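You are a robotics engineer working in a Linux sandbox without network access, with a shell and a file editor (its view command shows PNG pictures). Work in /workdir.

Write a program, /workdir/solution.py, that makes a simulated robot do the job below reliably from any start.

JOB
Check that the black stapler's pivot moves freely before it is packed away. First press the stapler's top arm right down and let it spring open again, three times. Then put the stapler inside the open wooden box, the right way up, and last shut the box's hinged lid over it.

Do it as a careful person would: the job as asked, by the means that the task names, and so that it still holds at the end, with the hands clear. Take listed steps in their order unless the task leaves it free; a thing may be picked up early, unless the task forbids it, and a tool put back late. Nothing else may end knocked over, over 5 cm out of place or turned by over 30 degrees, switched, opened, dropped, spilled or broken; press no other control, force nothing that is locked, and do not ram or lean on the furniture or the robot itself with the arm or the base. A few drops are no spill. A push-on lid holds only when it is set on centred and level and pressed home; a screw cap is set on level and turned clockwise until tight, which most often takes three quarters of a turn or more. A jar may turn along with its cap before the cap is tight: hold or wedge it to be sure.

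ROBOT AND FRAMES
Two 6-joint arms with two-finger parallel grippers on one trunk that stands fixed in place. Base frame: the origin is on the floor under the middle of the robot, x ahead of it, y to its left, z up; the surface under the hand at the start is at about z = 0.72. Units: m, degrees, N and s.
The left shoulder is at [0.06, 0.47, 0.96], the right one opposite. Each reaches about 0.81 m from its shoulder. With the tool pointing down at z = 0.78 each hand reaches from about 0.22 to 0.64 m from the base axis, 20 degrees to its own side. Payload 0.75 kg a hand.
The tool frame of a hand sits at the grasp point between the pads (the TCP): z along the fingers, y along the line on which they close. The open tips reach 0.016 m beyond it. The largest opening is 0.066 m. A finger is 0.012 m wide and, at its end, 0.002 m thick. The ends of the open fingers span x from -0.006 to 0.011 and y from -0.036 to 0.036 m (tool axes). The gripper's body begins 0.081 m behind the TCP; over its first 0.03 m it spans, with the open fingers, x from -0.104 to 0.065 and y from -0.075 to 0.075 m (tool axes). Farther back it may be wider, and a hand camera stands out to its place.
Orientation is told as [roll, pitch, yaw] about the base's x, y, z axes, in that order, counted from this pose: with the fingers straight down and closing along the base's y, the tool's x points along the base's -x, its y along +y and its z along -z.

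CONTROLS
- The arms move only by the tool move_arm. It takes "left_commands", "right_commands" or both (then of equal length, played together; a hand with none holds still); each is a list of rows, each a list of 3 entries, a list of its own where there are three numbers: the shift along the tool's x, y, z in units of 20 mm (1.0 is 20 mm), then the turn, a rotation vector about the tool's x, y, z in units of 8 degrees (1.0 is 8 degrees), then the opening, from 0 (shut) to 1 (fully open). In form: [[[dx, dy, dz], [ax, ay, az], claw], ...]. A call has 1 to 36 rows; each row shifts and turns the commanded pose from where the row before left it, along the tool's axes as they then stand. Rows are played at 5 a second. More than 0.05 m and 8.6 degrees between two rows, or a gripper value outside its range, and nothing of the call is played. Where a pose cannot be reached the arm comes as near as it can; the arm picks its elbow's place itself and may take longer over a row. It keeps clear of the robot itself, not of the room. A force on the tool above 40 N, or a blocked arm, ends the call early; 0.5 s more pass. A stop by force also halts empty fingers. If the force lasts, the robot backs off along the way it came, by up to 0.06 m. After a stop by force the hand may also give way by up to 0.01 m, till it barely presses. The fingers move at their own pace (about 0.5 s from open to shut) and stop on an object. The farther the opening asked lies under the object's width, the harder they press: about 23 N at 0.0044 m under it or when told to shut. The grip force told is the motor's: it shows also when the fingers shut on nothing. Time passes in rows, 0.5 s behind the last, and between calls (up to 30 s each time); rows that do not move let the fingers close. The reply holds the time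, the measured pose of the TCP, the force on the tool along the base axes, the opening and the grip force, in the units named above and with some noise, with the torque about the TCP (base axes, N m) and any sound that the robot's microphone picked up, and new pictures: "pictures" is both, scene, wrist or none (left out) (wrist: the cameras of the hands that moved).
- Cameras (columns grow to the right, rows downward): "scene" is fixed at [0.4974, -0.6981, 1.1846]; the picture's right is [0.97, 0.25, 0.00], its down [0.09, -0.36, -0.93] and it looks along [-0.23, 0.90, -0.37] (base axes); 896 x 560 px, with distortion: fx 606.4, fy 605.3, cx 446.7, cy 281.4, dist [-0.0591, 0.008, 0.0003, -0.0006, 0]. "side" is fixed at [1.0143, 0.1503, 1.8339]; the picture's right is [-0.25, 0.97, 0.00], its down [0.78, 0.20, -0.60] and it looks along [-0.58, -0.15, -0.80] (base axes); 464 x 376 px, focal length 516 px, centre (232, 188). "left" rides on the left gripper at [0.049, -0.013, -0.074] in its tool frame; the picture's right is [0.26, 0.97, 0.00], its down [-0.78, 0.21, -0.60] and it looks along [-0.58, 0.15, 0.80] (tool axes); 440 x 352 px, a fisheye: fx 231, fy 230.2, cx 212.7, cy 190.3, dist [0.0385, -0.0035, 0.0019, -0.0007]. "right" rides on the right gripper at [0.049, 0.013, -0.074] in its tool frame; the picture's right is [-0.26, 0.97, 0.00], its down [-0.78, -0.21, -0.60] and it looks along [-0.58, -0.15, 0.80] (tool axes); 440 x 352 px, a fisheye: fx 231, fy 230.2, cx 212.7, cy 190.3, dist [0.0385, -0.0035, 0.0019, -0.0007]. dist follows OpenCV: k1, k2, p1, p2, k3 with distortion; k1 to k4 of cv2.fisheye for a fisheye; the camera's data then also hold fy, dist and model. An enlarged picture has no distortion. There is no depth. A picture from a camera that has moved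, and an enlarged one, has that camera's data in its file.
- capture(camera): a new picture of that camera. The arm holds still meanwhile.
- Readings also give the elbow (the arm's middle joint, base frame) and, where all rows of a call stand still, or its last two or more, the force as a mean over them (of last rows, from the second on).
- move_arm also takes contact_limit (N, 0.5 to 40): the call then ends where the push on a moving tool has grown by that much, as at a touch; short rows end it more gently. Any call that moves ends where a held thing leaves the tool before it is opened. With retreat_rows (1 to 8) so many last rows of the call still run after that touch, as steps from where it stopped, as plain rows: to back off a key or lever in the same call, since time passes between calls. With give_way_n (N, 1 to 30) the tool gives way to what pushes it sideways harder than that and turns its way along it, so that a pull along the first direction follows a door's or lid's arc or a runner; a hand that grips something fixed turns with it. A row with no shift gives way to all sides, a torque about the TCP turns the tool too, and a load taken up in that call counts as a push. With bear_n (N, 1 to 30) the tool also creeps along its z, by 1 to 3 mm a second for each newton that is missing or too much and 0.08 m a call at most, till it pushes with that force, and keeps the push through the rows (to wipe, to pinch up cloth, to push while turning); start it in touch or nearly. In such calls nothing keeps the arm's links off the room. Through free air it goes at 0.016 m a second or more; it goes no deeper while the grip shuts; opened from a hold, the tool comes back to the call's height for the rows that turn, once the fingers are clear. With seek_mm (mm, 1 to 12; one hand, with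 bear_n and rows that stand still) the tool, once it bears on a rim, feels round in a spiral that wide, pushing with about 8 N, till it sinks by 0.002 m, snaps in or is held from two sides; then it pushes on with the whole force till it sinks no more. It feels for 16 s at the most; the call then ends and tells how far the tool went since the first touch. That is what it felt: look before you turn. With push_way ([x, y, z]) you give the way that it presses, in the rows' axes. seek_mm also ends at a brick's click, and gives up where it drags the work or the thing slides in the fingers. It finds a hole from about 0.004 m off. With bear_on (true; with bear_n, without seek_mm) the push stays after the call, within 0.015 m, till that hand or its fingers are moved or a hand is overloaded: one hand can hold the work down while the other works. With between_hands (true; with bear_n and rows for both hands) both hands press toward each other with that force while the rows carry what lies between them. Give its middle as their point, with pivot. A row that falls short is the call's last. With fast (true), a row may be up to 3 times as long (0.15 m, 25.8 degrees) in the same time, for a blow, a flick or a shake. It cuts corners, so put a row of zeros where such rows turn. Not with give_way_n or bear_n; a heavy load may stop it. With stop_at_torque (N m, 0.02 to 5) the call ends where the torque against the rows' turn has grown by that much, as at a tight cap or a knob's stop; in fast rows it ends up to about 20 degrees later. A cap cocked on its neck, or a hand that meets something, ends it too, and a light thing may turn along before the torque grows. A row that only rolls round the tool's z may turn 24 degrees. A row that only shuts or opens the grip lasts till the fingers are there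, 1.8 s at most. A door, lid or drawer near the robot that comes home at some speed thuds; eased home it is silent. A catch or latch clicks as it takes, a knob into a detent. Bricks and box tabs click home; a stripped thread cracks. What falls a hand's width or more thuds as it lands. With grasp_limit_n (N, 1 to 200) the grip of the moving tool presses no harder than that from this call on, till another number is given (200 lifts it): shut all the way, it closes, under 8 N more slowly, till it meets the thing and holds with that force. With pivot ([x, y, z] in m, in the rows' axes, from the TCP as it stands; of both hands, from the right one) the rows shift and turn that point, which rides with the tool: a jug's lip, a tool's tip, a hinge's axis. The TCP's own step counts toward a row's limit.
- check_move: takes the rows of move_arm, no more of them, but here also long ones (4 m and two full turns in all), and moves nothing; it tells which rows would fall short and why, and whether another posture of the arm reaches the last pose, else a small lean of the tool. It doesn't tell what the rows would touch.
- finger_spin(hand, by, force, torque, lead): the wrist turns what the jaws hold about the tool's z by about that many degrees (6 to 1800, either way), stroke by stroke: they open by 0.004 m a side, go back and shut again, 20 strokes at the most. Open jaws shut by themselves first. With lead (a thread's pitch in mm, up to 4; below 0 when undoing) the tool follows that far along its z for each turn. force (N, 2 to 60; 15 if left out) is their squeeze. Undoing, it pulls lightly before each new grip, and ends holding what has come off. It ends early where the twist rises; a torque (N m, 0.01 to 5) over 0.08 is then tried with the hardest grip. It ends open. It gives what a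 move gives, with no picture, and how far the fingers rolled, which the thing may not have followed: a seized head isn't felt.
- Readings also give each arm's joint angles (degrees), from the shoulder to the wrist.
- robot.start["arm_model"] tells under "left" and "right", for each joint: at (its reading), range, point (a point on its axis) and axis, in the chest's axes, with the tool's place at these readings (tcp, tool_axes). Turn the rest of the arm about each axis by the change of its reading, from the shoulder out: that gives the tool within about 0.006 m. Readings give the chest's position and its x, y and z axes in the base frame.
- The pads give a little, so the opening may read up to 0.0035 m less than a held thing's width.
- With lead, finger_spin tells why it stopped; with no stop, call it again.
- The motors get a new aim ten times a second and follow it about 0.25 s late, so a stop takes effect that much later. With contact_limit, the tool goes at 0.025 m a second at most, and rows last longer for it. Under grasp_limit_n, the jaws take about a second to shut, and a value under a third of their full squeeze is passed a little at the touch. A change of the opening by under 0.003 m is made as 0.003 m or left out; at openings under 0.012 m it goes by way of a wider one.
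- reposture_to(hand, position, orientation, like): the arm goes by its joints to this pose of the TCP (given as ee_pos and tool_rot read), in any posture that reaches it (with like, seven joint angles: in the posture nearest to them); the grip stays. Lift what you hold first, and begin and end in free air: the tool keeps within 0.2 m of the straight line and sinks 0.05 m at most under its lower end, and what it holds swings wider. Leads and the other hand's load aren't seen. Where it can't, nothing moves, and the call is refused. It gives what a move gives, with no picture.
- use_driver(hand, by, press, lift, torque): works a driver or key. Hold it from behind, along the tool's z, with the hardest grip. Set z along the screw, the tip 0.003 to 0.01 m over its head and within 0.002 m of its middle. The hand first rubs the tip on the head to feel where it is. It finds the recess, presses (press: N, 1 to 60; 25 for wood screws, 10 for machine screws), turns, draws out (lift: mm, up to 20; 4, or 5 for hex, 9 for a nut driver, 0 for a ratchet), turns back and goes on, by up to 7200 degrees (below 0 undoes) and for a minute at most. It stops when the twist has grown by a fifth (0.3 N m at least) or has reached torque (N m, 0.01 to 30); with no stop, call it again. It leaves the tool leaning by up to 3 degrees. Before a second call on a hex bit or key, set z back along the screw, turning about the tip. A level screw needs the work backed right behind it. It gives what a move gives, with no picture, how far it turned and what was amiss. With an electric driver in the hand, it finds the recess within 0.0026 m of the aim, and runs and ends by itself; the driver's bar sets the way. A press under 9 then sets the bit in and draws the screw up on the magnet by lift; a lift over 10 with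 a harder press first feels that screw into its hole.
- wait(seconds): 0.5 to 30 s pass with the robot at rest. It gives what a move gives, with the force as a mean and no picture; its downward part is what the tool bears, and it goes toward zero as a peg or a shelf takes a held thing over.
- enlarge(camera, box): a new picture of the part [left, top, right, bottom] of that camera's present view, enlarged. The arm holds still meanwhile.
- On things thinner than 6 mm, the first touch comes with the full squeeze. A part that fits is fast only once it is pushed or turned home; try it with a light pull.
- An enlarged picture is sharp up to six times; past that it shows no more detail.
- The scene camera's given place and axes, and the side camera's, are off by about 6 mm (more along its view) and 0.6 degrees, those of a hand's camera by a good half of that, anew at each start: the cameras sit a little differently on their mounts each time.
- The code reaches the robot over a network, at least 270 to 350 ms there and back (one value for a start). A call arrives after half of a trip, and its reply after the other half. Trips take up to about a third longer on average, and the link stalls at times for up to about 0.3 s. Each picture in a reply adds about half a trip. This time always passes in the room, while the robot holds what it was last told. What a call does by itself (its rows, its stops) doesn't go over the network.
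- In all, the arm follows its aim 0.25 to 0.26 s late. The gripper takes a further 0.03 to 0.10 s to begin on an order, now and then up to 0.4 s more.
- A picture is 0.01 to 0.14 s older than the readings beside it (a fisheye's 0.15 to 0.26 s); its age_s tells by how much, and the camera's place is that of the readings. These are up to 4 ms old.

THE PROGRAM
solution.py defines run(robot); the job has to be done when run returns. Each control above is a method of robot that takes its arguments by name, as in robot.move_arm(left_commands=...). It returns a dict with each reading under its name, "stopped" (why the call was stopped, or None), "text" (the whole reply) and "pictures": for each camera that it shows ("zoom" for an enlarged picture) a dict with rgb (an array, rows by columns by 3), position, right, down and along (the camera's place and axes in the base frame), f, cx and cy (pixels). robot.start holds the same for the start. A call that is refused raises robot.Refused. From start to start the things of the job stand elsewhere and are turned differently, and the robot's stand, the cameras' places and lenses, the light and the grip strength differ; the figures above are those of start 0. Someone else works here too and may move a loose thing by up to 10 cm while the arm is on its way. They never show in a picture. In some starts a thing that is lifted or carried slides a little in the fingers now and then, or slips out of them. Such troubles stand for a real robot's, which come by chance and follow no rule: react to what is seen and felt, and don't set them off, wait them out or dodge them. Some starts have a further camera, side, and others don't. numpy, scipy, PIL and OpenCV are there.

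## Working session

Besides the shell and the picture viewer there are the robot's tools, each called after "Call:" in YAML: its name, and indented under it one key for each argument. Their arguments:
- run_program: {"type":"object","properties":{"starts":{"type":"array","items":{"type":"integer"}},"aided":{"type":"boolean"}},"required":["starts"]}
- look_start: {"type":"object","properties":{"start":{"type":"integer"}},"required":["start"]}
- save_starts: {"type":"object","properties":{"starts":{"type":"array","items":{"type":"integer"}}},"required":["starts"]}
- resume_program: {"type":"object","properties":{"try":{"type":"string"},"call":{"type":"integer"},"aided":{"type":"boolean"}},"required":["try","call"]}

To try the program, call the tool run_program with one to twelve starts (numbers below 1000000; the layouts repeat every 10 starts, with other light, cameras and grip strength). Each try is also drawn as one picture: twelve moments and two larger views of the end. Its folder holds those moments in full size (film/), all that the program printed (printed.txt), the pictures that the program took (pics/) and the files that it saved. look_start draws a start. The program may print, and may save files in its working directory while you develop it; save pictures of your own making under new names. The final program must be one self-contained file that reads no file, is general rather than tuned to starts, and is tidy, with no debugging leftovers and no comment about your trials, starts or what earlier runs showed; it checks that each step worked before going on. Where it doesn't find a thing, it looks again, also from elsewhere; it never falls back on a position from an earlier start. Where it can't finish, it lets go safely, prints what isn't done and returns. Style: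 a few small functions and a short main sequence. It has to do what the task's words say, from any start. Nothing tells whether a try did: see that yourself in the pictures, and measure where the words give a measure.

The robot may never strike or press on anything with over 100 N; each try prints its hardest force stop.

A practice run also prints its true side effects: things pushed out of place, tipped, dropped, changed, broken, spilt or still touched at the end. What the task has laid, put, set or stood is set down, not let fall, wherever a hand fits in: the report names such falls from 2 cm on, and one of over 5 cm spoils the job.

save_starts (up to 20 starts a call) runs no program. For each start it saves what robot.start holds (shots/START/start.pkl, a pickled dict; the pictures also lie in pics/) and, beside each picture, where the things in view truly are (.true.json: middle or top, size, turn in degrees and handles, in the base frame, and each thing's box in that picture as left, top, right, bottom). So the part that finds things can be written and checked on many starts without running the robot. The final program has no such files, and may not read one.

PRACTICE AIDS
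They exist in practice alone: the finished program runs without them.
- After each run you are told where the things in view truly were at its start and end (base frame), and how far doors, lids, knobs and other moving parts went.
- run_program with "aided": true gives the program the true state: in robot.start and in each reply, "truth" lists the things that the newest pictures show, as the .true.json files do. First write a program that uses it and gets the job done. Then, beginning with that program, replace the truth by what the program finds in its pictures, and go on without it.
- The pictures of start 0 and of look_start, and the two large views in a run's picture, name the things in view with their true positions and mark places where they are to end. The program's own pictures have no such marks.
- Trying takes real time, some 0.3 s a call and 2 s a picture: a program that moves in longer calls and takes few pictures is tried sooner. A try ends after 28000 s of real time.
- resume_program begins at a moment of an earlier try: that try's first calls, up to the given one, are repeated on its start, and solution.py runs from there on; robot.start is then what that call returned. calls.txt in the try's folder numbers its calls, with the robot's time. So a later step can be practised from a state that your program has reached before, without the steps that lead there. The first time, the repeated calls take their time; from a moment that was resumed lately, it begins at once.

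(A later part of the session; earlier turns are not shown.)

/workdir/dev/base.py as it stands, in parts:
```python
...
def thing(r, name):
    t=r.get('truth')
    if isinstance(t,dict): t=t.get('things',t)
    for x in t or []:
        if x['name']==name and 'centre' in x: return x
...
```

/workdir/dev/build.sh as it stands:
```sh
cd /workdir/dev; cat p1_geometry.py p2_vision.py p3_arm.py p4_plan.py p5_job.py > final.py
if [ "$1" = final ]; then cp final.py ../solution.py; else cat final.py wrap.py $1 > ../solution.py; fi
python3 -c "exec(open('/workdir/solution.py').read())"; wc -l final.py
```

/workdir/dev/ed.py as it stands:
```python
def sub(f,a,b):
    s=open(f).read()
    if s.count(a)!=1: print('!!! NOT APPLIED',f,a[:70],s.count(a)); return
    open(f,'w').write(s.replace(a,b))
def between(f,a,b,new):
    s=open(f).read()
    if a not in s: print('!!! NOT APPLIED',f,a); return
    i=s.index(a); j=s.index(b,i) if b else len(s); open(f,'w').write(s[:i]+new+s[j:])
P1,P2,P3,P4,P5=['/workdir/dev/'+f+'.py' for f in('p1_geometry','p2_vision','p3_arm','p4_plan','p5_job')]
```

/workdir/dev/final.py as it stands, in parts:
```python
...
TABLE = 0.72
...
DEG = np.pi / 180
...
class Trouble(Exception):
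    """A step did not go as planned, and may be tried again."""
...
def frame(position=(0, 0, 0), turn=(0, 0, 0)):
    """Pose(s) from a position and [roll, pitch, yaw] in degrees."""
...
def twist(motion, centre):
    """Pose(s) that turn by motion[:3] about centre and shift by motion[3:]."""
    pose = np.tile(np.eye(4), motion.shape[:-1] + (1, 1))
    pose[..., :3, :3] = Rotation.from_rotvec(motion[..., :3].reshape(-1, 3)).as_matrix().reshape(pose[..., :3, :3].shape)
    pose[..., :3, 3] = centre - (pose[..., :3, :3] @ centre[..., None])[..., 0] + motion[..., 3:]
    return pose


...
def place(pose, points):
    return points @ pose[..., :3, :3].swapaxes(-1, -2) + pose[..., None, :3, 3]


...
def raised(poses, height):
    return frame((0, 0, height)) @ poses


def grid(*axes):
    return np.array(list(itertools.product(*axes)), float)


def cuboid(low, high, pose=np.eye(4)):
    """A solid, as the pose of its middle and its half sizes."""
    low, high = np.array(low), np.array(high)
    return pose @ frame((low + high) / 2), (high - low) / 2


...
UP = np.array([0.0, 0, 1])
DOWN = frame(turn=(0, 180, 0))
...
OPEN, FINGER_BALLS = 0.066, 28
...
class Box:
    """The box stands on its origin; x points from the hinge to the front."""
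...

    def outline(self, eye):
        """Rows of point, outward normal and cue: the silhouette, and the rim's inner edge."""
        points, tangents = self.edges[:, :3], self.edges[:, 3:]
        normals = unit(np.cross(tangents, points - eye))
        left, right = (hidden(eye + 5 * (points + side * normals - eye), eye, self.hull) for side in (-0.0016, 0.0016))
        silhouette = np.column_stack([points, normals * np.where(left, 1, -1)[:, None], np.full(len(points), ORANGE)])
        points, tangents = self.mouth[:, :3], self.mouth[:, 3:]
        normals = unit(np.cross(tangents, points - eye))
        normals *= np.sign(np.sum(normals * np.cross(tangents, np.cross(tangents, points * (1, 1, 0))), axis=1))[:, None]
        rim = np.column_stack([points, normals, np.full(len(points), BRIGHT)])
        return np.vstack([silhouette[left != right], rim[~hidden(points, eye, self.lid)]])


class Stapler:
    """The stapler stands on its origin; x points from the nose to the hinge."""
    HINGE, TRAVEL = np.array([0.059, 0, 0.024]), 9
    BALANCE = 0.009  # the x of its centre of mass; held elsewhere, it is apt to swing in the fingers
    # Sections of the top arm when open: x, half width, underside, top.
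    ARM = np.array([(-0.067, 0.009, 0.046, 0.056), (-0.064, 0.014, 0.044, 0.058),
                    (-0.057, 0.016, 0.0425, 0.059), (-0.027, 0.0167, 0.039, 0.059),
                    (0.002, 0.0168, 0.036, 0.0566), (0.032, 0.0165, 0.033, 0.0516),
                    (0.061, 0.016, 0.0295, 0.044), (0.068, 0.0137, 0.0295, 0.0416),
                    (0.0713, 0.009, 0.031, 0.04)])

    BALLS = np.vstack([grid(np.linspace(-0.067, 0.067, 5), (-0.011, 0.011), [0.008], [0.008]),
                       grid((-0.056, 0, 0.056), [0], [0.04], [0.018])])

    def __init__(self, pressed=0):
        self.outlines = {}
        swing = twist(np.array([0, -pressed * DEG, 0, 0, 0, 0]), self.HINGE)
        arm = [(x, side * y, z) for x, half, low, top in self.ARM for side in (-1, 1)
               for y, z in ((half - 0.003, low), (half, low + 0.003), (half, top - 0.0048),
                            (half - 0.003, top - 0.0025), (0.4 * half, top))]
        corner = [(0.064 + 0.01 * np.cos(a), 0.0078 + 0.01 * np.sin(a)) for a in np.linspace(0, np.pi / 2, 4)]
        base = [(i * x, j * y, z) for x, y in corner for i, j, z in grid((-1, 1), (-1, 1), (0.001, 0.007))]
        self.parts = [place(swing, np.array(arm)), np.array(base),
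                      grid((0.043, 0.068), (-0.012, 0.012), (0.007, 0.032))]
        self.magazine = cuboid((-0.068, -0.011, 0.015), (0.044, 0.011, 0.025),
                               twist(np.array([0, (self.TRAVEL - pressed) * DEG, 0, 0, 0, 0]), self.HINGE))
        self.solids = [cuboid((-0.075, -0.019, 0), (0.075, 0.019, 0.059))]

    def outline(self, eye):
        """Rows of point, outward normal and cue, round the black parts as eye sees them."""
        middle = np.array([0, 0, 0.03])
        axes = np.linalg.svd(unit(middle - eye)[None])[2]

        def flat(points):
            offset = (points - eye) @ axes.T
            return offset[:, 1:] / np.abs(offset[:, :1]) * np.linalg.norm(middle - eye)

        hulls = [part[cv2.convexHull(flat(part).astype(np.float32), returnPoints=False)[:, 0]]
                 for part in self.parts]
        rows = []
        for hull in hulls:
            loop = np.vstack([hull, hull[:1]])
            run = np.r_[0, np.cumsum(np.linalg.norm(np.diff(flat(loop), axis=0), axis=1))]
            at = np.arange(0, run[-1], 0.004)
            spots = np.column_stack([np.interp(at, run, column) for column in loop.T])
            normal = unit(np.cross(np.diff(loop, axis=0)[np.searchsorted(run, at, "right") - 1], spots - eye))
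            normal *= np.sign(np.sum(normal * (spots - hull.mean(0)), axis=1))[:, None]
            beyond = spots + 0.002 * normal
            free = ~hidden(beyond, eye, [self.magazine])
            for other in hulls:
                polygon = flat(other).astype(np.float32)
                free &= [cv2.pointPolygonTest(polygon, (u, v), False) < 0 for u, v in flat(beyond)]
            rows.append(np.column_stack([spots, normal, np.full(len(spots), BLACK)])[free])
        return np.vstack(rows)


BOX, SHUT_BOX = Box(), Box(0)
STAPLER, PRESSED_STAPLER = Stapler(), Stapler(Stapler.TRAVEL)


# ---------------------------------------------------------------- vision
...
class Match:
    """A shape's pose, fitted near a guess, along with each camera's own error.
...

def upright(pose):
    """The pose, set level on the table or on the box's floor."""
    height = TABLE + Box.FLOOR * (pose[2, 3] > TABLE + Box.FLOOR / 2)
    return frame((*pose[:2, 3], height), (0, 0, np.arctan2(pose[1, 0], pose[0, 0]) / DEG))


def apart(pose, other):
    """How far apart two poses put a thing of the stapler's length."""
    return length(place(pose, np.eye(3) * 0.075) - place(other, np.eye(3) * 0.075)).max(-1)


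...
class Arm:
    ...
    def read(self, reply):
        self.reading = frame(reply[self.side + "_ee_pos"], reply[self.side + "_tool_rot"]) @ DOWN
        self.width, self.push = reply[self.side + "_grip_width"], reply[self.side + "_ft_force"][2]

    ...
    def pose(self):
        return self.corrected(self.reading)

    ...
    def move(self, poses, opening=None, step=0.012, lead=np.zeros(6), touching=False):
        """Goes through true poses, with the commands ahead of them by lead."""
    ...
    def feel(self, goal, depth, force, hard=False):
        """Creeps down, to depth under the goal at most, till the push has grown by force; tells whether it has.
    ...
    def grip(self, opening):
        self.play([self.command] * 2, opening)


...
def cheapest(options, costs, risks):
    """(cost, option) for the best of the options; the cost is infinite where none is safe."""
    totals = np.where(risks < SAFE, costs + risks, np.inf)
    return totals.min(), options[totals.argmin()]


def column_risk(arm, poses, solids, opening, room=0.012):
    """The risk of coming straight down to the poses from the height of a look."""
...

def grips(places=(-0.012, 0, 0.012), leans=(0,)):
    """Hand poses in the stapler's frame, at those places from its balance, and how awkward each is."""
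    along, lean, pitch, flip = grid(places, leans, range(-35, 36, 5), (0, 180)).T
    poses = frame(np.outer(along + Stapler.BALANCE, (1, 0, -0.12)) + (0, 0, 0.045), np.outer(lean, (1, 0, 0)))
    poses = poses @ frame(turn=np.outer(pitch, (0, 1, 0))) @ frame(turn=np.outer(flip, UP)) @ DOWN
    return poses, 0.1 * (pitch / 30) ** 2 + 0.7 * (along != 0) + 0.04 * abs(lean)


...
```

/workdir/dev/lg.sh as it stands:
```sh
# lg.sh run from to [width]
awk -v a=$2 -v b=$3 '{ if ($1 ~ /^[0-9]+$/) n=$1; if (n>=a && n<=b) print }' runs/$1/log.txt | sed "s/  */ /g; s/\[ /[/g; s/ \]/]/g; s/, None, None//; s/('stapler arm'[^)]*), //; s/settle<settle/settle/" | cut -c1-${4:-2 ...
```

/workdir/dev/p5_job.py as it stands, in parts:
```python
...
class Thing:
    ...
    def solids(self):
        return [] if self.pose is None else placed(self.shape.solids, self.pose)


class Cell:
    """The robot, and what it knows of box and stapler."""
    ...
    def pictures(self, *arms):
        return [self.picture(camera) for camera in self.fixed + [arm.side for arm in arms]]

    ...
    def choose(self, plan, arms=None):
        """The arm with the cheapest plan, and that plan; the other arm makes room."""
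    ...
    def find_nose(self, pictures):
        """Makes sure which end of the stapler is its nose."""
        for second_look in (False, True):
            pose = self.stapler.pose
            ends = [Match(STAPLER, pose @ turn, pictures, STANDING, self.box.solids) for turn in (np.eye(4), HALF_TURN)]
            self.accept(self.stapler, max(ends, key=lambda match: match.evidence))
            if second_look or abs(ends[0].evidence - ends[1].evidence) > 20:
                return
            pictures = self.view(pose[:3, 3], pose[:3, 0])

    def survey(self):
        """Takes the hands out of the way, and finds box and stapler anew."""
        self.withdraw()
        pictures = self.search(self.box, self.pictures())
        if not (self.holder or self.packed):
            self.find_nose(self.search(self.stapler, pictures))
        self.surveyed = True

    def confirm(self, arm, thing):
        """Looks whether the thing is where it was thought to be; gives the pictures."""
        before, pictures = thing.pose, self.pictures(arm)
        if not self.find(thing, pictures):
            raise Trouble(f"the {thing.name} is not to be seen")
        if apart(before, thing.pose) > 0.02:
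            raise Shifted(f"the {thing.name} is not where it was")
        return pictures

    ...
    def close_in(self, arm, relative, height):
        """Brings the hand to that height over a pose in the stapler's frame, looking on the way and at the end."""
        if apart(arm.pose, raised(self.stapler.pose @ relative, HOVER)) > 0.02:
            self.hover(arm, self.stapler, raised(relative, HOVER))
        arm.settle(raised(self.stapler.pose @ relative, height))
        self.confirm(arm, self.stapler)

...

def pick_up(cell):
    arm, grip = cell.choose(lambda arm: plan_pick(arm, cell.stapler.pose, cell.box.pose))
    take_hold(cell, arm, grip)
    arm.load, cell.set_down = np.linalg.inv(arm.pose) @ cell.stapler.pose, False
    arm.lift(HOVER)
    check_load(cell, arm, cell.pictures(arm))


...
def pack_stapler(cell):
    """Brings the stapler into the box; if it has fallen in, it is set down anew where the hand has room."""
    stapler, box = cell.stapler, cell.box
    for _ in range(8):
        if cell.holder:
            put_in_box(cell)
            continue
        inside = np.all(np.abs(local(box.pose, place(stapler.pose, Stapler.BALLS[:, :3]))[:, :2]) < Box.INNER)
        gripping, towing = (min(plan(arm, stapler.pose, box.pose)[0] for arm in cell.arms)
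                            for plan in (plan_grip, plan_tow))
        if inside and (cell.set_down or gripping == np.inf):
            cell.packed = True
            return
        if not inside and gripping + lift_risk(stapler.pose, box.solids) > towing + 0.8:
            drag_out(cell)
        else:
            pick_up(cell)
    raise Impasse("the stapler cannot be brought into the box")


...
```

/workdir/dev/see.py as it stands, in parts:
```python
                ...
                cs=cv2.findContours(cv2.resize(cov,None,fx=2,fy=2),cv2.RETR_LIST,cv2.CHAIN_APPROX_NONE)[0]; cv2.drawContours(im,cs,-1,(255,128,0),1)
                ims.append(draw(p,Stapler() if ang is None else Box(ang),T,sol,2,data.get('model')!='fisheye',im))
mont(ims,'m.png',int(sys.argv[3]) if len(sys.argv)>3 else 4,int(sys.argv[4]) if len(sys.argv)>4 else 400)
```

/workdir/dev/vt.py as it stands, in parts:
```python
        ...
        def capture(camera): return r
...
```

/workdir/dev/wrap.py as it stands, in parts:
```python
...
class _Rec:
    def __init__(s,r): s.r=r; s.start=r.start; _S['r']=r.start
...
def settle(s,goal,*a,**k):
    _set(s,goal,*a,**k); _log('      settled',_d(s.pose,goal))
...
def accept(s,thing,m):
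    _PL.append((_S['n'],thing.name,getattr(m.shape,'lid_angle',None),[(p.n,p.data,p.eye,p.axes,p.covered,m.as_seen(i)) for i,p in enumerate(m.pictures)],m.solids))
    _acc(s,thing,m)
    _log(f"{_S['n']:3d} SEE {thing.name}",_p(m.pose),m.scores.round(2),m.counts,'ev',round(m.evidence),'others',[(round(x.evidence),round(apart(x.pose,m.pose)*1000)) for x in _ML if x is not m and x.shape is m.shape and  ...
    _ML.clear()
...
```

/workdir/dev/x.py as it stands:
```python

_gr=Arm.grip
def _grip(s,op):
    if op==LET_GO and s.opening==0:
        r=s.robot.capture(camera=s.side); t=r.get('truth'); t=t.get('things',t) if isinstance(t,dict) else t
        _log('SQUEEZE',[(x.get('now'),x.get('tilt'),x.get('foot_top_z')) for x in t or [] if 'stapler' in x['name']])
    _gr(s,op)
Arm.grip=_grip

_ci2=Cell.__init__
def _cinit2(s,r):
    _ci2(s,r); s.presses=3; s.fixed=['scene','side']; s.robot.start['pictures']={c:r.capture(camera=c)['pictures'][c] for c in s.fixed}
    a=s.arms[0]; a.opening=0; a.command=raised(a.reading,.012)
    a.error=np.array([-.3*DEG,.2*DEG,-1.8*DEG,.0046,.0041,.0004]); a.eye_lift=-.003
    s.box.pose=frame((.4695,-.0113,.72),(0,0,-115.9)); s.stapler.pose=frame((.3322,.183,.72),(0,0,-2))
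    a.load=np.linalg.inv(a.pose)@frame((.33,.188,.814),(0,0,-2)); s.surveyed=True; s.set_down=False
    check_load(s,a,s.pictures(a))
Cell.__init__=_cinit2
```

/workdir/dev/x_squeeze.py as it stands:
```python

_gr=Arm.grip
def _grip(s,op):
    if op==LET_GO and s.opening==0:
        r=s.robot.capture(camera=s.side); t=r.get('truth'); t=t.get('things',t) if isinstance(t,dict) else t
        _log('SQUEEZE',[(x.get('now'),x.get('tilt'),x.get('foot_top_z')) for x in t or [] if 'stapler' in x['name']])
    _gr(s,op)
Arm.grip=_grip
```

View /workdir/m.png

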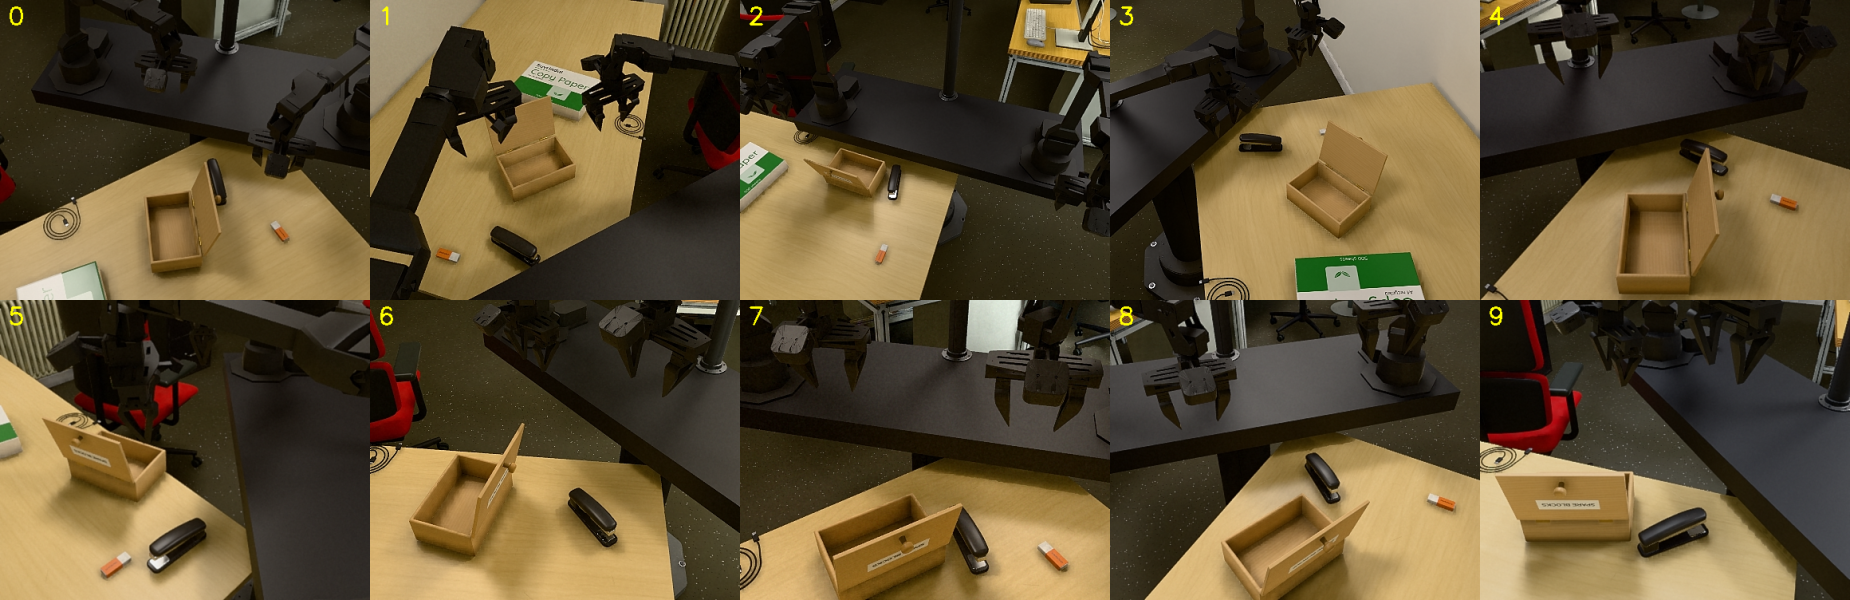

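```bash
cd /workdir; export OMP_NUM_THREADS=1; python3 - <<'E'
exec(open('dev/ed.py').read())
sub(P2,'''    """The stapler stands on its origin; x points from the nose to the hinge."""''','''    """The stapler stands on its origin; x points from the nose to the hinge.

    With side 1 or -1 it lies on a side instead, and its base faces that way along y.
    """''')
sub(P2,'''    def __init__(self, pressed=0):
        self.outlines = {}
''','''    def __init__(self, pressed=0, side=0):
        self.side, self.outlines = side, {}
        rest = frame((0, 0, 0.018 * abs(side)), (91 * side, 0, 0))
''')
sub(P2,"arm = [(x, side * y, z) for x, half, low, top in self.ARM for side in (-1, 1)","arm = [(x, sign * y, z) for x, half, low, top in self.ARM for sign in (-1, 1)")
between(P2,"        self.parts = [place(swing","    def outline(self, eye):\n        \"\"\"Rows of point, outward normal and cue, round",'''        self.parts = [place(rest @ swing, np.array(arm)), place(rest, np.array(base)),
                      place(rest, grid((0.043, 0.068), (-0.012, 0.012), (0.007, 0.032)))]
        self.magazine = cuboid((-0.068, -0.011, 0.015), (0.044, 0.011, 0.025),
                               rest @ twist(np.array([0, (self.TRAVEL - pressed) * DEG, 0, 0, 0, 0]), self.HINGE))
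        self.solids = [cuboid((-0.075, -0.019, 0), (0.075, 0.019, 0.059), rest)]

''')
sub(P2,"        middle = np.array([0, 0, 0.03])\n","        middle = self.solids[0][0][:3, 3]\n")
sub(P2,"STAPLER, PRESSED_STAPLER = Stapler(), Stapler(Stapler.TRAVEL)\n","STAPLER, PRESSED_STAPLER = Stapler(), Stapler(Stapler.TRAVEL)\nTOPPLED_STAPLERS = [Stapler(side=-1), Stapler(side=1)]\n")
sub(P2,'''def upright(pose):
    """The pose, set level on the table or on the box's floor."""
    height = TABLE + Box.FLOOR * (pose[2, 3] > TABLE + Box.FLOOR / 2)
''','''def upright(pose):
    """The pose, set level on the box's floor if it is at about that height, else on the table."""
    height = TABLE + Box.FLOOR * (0.5 < (pose[2, 3] - TABLE) / Box.FLOOR < 2.2)
''')
sub(P4,"def grips(",'''def plan_roll(arm, stapler_pose, side, solids):
    """(cost, hand poses in the toppled stapler's frame) that roll it upright by the upper edge of its base."""
    tips = place(frame(turn=np.outer(range(0, 61, 15), (-side, 0, 0))), np.array([[0, -0.004 * side, 0.037]]))[:, 0]
    tips = np.vstack([tips, (0, 0.075 * side, 0.022)]) + (Stapler.BALANCE, 0, 0)
    lean, pitch, flip = grid(range(-10, 41, 10), range(-30, 31, 10), (-90, 90)).T
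    hands = frame(turn=np.column_stack([-side * lean, pitch, 0 * lean])) @ frame(turn=np.outer(flip, UP)) @ DOWN
    poses = frame(tips) @ (hands @ frame((-0.002, 0, -0.016)))[:, None]
    risks = np.maximum(column_risk(arm, stapler_pose @ poses[:, 0], solids, OPEN),
                       column_risk(arm, stapler_pose @ poses[:, -1], solids, 0.01))
    return cheapest(poses, 0.3 * ((lean - 10) / 20) ** 2 + 0.2 * (pitch / 30) ** 2, risks)


def grips(''')
sub(P5,"def pick_up(cell):",'''def roll_upright(cell):
    """Bears on the edge of the toppled stapler's base, and draws it over till the stapler stands."""
    stapler = cell.stapler
    arm, way = cell.choose(lambda arm: plan_roll(arm, stapler.pose, stapler.shape.side, cell.box.solids))
    cell.close_in(arm, way[0], 0.016)
    way = stapler.pose @ way
    arm.grip(0.01)
    arm.settle(raised(way[0], 0.008), 0.002)
    if not arm.feel(way[0], 0.008, 4):
        raise Trouble("the stapler's base was not felt")
    arm.move(frame((arm.pose - way[0])[:3, 3]) @ way[1:], step=0.004, lead=arm.lag, touching=True)
    cell.survey()


def pick_up(cell):''')
sub(P5,"        if apart(before, thing.pose) > 0.02:","        if apart(before, thing.pose) > 0.02 or thing.shape is not shape:")
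sub(P5,"        before, pictures = thing.pose, self.pictures(arm)","        before, shape, pictures = thing.pose, thing.shape, self.pictures(arm)")
sub(P5,"        inside = np.all(",'''        if stapler.shape.side:
            roll_upright(cell)
            continue
        inside = np.all(''')
sub(P5,'''            pose = self.stapler.pose
            ends = [Match(STAPLER, pose @ turn,''','''            pose, shape = self.stapler.pose, self.stapler.shape
            if shape.side:
                return
            ends = [Match(shape, pose @ turn,''')
sub(P5,"    arm.load, cell.set_down = np.linalg.inv(arm.pose) @ cell.stapler.pose, False\n","    arm.load, cell.set_down = np.linalg.inv(arm.pose) @ cell.stapler.pose, False\n    cell.stapler.shapes = [STAPLER, *TOPPLED_STAPLERS]\n")
E
cat > dev/x_side.py <<'E'

_ci2=Cell.__init__
def _cinit2(s,r):
    _ci2(s,r); s.presses=3; s.fixed=['scene','side']; s.robot.start['pictures']={c:r.capture(camera=c)['pictures'][c] for c in s.fixed}
    s.stapler.shapes=[STAPLER,*TOPPLED_STAPLERS]; s.set_down=False
Cell.__init__=_cinit2
E
python3 - <<'E'
s=open('/workdir/dev/wrap.py').read()
s=s.replace("""getattr(m.shape,'lid_angle',None),""","""(getattr(m.shape,'lid_angle',None),getattr(m.shape,'side',0)),""").replace("""SEE {thing.name}",""","""SEE {thing.name}{getattr(m.shape,'side',0) or ''}",""").replace("if x is not m and x.shape is m.shape and x.pictures is m.pictures][:6]","if x is not m and type(x.shape) is type(m.shape) and x.pictures is m.pictures][:6]").replace("for x in _ML if","for x in sorted(_ML,key=lambda x:-x.evidence) if")
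open('/workdir/dev/wrap.py','w').write(s)
s=open('/workdir/dev/see.py').read()
s=s.replace("Stapler() if ang is None else Box(ang)","(Stapler(side=ang[1]) if ang[0] is None else Box(ang[0])) if type(ang) is tuple else Stapler() if ang is None else Box(ang)")
open('/workdir/dev/see.py','w').write(s)
E
cat dev/x_squeeze.py dev/x_side.py > dev/x.py; sh dev/build.sh x.py; grep -n "" runs/023_start49/calls.txt | awk -F'[: ]' '$3>298 && $3<307'
```

```text
1207 final.py
199:199 298.9 s move_arm
200:200 304.8 s move_arm
201:201 305.1 s capture
202:202 305.7 s capture
```

Call:
resume_program:
  try: "023_start49"
  call: 200
  aided: true

```text
start 49: the program ran to its end; ended at 693 s after 160 calls; force stops 0; side effects: stapler tipped; picture: runs/024_start49/film.png
truly, at the start (base frame, m): stapler arm middle [0.328, 0.13, 0.761], turned to -0.0 degrees (shut 0.0, open 9.0); stapler middle [0.327, 0.13, 0.736], turned -2.0 degrees; block box top [0.467, -0.015, 0.726], turned -116.0 degrees; block box lid middle [0.508, 0.067, 0.858], turned to 104.0 degrees (shut 0.0, open 104.0); block box middle [0.467, -0.015, 0.754], turned -116.0 degrees; eraser middle [0.453, 0.312, 0.726], turned -135.0 degrees
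truly, at the end (base frame, m): stapler arm middle [0.464, -0.013, 0.741], turned to 1.2 degrees (shut 0.0, open 9.0); stapler middle [0.463, -0.01, 0.765], turned 174.0 degrees; block box top [0.467, -0.015, 0.726], turned -116.0 degrees; block box lid middle [0.467, -0.016, 0.795], turned to 2.2 degrees (shut 0.0, open 104.0); USB cable connector middle [0.523, -0.301, 0.723], turned -135.0 degrees; USB cable connector middle [0.598, -0.293, 0.723], turned 45.0 degrees; block box middle [0.467, -0.015, 0.754], turned -116.0 degrees; USB cable middle [0.601, -0.304, 0.722]
truly, parts that move: stapler arm turns from 0 (shut) to 9 (open) degrees: -0 at the start, -0 to 2.9 on the way, 1.2 at the end; block box lid turns from 0 (shut) to 104 (open) degrees: 104 at the start, 2.2 to 104 on the way, 2.2 at the end
pack_stapler: there is no room or reach for it
pack_stapler: the stapler is not where it was
```

```bash
cd /workdir; sh dev/lg.sh 024_start49 0 125 170 | grep -v "settle at\|settled" | sed "s/, ('block box.*//" | cut -c1-175
```

```text
 4 t=321 l travel<park at [0.1975 0.6573 1.0563] lag [-2.5 -0.7 -3.7 -1.2 -0.1 0.2] F [0.9, -1.0, 5.6] w 0.066 span 0.378 
 6 SEE box [0.4715 -0.0105 0.72 0. 0. -115.9] [0.69 0.79] [251 193] ev 192 others []
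 6 SEE stapler [0.4628 0.1948 0.72 0. 0. 176.] [0.43 0.6] [75 97] ev 35 others [(35, 3), (13, 159), (8, 22), (6, 171), (4, 30), (3, 31)]
 6 SEE stapler [0.4621 0.1951 0.72 0. 0. 175.7] [0.45 0.6] [74 97] ev 38 others [(16, 150)]
 truth [('stapler', [0.459, 0.195, 0.76], 176.0, 169)
 10 t=357 l travel<hover at [0.4493 0.1975 0.8476] lag [-3.8 1.8 -1.3 -0.5 1. -0.1] F [-17.7, 8.6, 1.8] w 0.066 span 0.54 
 truth [('stapler', [0.459, 0.195, 0.76], 176.0, 169)
 13 SEE stapler [0.4522 0.1953 0.72 0. 0. 172.6] [0.46 0.61 0.81] [85 60 123] ev 86 others [(-9, 24), (-19, 17)] [1.7 0.8 2.2 4.6 2.1 1.1 -21.1]
 truth [('stapler', [0.459, 0.195, 0.76], 176.0, 169)
 19 SEE stapler [0.4496 0.1946 0.72 0. 0. 172.6] [0.44 0.57 0.83] [84 50 123] ev 81 others [(71, 5), (70, 6), (45, 153), (38, 154), (-3, 20), (-4, 17)] [5.9 -0.1 4.7 7.6 
 20 t=378 l grip<_grip at [0.4401 0.1977 0.8064] lag [-2.4 -1.4 -2. -0.5 0.6 0.4] F [1.8, -0.4, 2.7] w 0.0581 span 0.537 
 24 t=384 l grip<_grip at [0.4404 0.196 0.7634] lag [-4.2 -1.6 -2. -0.5 0.8 0.2] F [-15.9, 9.7, 5.0] w 0.034 span 0.544 
 truth [('stapler', [0.459, 0.19, 0.76], 177.0, 171)
 27 SEE stapler [0.4551 0.1949 0.72 -0. -0. 176.9] [0.32 0.49 0.8] [42 26 63] ev 35 others [(20, 152), (19, 153), (-8, 28), (-9, 30), (-10, 149), (-10, 30)] [5.4 -2.2 0.7
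 truth [('stapler', [0.46, 0.189, 0.76], 176.0, 171)
 31 t=402 l drag_out<pack_stapler at [0.4474 0.2379 0.7617] lag [-7.6 -6.2 -12.1 -0.7 1.5 -0.] F [16.8, -10.5, -4.1] w 0.034 span 0.536 
 truth [('stapler', [0.465, 0.233, 0.758], 176.0, 174)
SQUEEZE [(2.8), (None, 174, [0.733, 0.782])]
 33 t=405 l grip<_grip at [0.4477 0.238 0.7616] lag [-7.3 -6.1 -12.2 -0.7 1.3 -0.] F [7.0, -2.2, -0.9] w 0.0449 span 0.536 
 34 t=408 l lift<release at [0.4412 0.2413 0.8466] lag [-6.9 2.9 -22.5 0.5 2.5 0.3] F [-0.2, 0.3, -7.8] w 0.0449 span 0.538 
 35 t=409 l grip<_grip at [0.4414 0.2405 0.8485] lag [-6.7 2.1 -20.6 0.4 2.6 0.2] F [-0.8, 2.3, -7.5] w 0.066 span 0.539 
 truth [('stapler', [0.465, 0.237, 0.76], 177.0, 169)
 38 SEE stapler [0.4566 0.2348 0.72 -0. 0. 175.1] [0.53 0.59 0.81] [89 55 123] ev 92 others [(1, 20), (-2, 17)] [5.5 -1.5 3.7 7.7 3.9 1.9 -22.1]
 39 t=418 l travel<hover at [0.448 0.2339 0.8523] lag [-1.1 -1.8 2. -0.8 0. 0.4] F [0.9, -1.4, 5.6] w 0.066 span 0.391 
 truth [('stapler', [0.465, 0.237, 0.76], 177.0, 169)
 42 SEE stapler [0.456 0.2415 0.72 0. 0. 174.1] [0.54 0.56 0.77] [87 72 70] ev 66 others [(65, 2), (65, 1), (40, 147), (37, 149), (10, 144), (3, 173)] [2.2 -0.5 0.1 7.4 3
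 truth [('stapler', [0.465, 0.237, 0.76], 177.0, 169)
 49 SEE stapler [0.46 0.2423 0.72 0. 0. 172.9] [0.49 0.49 0.78] [76 63 100] ev 70 others [(70, 1), (68, 1), (34, 159), (11, 25), (9, 25), (0, 173)] [1.4 -0.9 0.9 6.9 4.3 
 50 t=444 l grip<_grip at [0.4482 0.2449 0.8067] lag [-2.6 -0.4 -1. -0.6 0.3 0.6] F [1.4, -0.9, 5.2] w 0.0581 span 0.377 
 55 t=451 l grip<_grip at [0.4525 0.2436 0.7643] lag [-3.3 -1.9 -0.2 -0.7 0.2 0.2] F [-4.5, 4.7, 6.6] w 0.034 span 0.378 
 truth [('stapler', [0.465, 0.235, 0.76], 177.0, 171)
 58 SEE stapler [0.464 0.2378 0.72 0. 0. 173.2] [0.43 0.56 0.66] [56 48 64] ev 41 others [(30, 12), (29, 14), (18, 161), (15, 21), (14, 24), (9, 23)] [0.6 -1.2 -0.6 6.2 4
 59 t=464 l lift<pick_up at [0.4435 0.2467 0.8483] lag [-9.9 3.6 -23.4 1.1 2.6 0.1] F [0.0, -0.6, -12.1] w 0.034 span 0.388 
 truth [('stapler', [0.459, 0.237, 0.846], 176.0, 174)
 62 SEE stapler [0.455 0.2376 0.8089 5.3 0.7 172.4] [0.5 0.65 0.68] [64 49 71] ev 52 others [(47, 2), (40, 13), (39, 30), (38, 9), (38, 12), (35, 32)] [-2.6 -3.9 -0.7 6.5
 63 t=477 l travel<hover at [0.4537 -0.0066 0.8453] lag [-5.5 2.4 -6.3 0.4 1.4 0.3] F [-14.7, 21.6, -0.4] w 0.034 span 0.567 
 truth [('stapler', [0.466, -0.025, 0.841], 149.0, 176)
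 66 SEE box [0.4709 -0.0081 0.72 0. 0. -116.1] [0.74 0.79 0.67] [227 138 30] ev 177 others [] [-2.6 -3.9 -0.7 6.5 5.8 2.8 -7.8]
 66 SEE stapler [0.4672 -0.0113 0.8164 -17.3 -10.6 148.3] [0.46 0.54 0.67] [48 64 80] ev 41 others [(39, 21), (38, 24), (32, 11), (31, 23), (31, 11), (22, 31)] [-5.7 -7.4
PRINT pack_stapler: there is no room or reach for it
 67 t=485 l lift<withdraw at [0.4498 0.0042 0.8592] lag [-3.3 6.1 -32.7 2.1 2.1 0.3] F [-2.0, 4.0, -8.9] w 0.0337 span 0.573 
 69 t=495 l travel<park at [0.1974 0.5628 1.0578] lag [-2.4 -0. -2.8 -1.2 0.2 0.2] F [1.3, -1.5, 2.9] w 0.0337 span 0.361 
 71 SEE box [0.4696 -0.0104 0.72 0. 0. -115.9] [0.7 0.79] [250 193] ev 194 others []
 truth [('stapler', [0.224, 0.558, 1.045], 177.0, 149)
 75 t=511 l travel<put_on_table at [0.3415 0.3613 0.8438] lag [-4.4 -0.8 -2.1 -0.7 0.6 -0.] F [-4.8, 1.0, 3.7] w 0.033 span 0.412 
 truth [('stapler', [0.338, 0.342, 0.843], 49.0, 150)
 78 SEE stapler [0.3267 0.3627 0.8148 1.2 -7.4 32.] [0.28 0. 0.68] [127 4 75] ev 12 others [(8, 11), (-1, 7), (-2, 20), (-13, 20), (-38, 116), (-43, 98)] [-4. -1.3 0.4 5.
 86 t=527 l feel<put_down at [0.347 0.358 0.7785] lag [-6.2 -3. -2.3 -0.9 0.6 -0.] F [-10.5, 1.0, 3.2] w 0.033 span 0.395 
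 87 t=528 l feel<put_down at [0.3469 0.3583 0.7751] lag [-6.3 -2.7 -2.2 -0.8 0.5 -0.1] F [-8.2, 0.2, 4.2] w 0.033 span 0.396 
 88 t=529 l feel<put_down at [0.3467 0.3585 0.7715] lag [-6.4 -2.5 -2.3 -0.7 0.5 -0.1] F [-6.8, 1.9, 3.0] w 0.033 span 0.396 
 89 t=530 l feel<put_down at [0.3464 0.3588 0.7676] lag [-6.8 -2.1 -2.7 -0.7 0.6 -0.1] F [-9.7, 1.7, 4.7] w 0.033 span 0.396 
 90 t=531 l feel<put_down at [0.3462 0.3583 0.7652] lag [-7. -2.7 -1.7 -0.7 0.7 -0.1] F [-10.1, 1.9, 7.1] w 0.033 span 0.396 
 91 t=532 l feel<put_down at [0.3464 0.3571 0.7634] lag [-6.8 -3.9 0.1 -0.9 0.8 0.1] F [-11.7, 2.5, 12.0] w 0.033 span 0.397 
 truth [('stapler', [0.341, 0.34, 0.762], 55.0, 155)
SQUEEZE [(0.0), (None, 155, [0.725, 0.799])]
 93 t=534 l grip<_grip at [0.3466 0.3573 0.7607] lag [-6.6 -3.7 -2.6 -1. 0.7 -0.2] F [-7.4, 1.7, 5.2] w 0.0449 span 0.397 
 94 t=537 l lift<release at [0.3381 0.3553 0.8538] lag [-8. -1.5 -14.1 -0.8 2.2 0.2] F [-0.9, 1.2, -9.1] w 0.0449 span 0.396 
 95 t=538 l grip<_grip at [0.3384 0.3552 0.8553] lag [-7.7 -1.7 -12.6 -0.8 2.3 0.2] F [-2.8, 1.4, -8.1] w 0.066 span 0.396 
 96 t=541 l travel<hover at [0.3339 0.3625 0.8552] lag [-1.6 -2. -0.1 -0.8 0.2 -0.1] F [2.0, 0.1, 6.2] w 0.066 span 0.359 
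 truth [('stapler', [0.324, 0.351, 0.76], 50.0, 170)
 99 SEE stapler [0.3218 0.3708 0.7265 0. -0. 47.5] [0.38 0. 0.79] [141 0 79] ev 45 others [(43, 7), (39, 165), (-1, 190), (-6, 217), (-6, 92), (-6, 250)] [-4.4 0. -1.5 5.
PRINT pack_stapler: the stapler is not where it was
100 t=555 l travel<hover at [0.3257 0.3742 0.8551] lag [-1.8 -2.5 -0.2 -0.9 0.1 -0.1] F [3.1, -0.3, 5.2] w 0.066 span 0.336 
 truth [('stapler', [0.324, 0.351, 0.76], 50.0, 170)
103 SEE stapler [0.3214 0.3695 0.7265 0. -0. 48.5] [0.38 0. 0.79] [142 0 85] ev 50 others [(48, 7), (35, 158), (1, 193), (-2, 189), (-2, 183), (-6, 226)] [-2.2 -0.8 -1.5 
 truth [('stapler', [0.324, 0.351, 0.76], 50.0, 170)
109 SEE stapler [0.3192 0.3646 0.7265 0. -0. 48.9] [0.38 0. 0.79] [142 0 96] ev 56 others [(55, 7), (4, 212), (0, 195), (-2, 217), (-9, 53), (-18, 17)] [-0.7 0. -1.7 4.5 
110 t=582 l grip<_grip at [0.3262 0.3749 0.8137] lag [-3. -3.7 -2.4 -1.1 0.3 -0.1] F [4.3, -0.7, 4.1] w 0.0581 span 0.332 
115 t=589 l grip<_grip at [0.324 0.3706 0.7696] lag [-5.9 -4.1 -2.4 -1. 0.7 0.1] F [-8.8, 1.5, 5.2] w 0.0347 span 0.329 
 truth [('stapler', [0.321, 0.354, 0.761], 50.0, 168)
118 SEE stapler [0.307 0.36 0.7265 0. -0. 45.3] [0.36 0. 0.51] [120 0 82] ev 21 others [(14, 158), (13, 156), (11, 19), (11, 17), (3, 35), (1, 204)] [-0.3 -0.9 -1.5 3.1 5
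119 t=604 l lift<pick_up at [0.3165 0.3696 0.8629] lag [-8.7 -1.5 -13.9 -0.6 2.2 0.2] F [-0.5, -0.3, -11.8] w 0.0347 span 0.336 
 truth [('stapler', [0.312, 0.351, 0.855], 50.0, 167)
124 t=621 l travel<hover at [0.448 0.0024 0.85] lag [-3.3 1.4 -4.6 0.1 0.8 0.5] F [-4.5, 7.6, 2.9] w 0.0343 span 0.555 
 truth [('stapler', [0.46, -0.005, 0.839], 167.0, 169)
```

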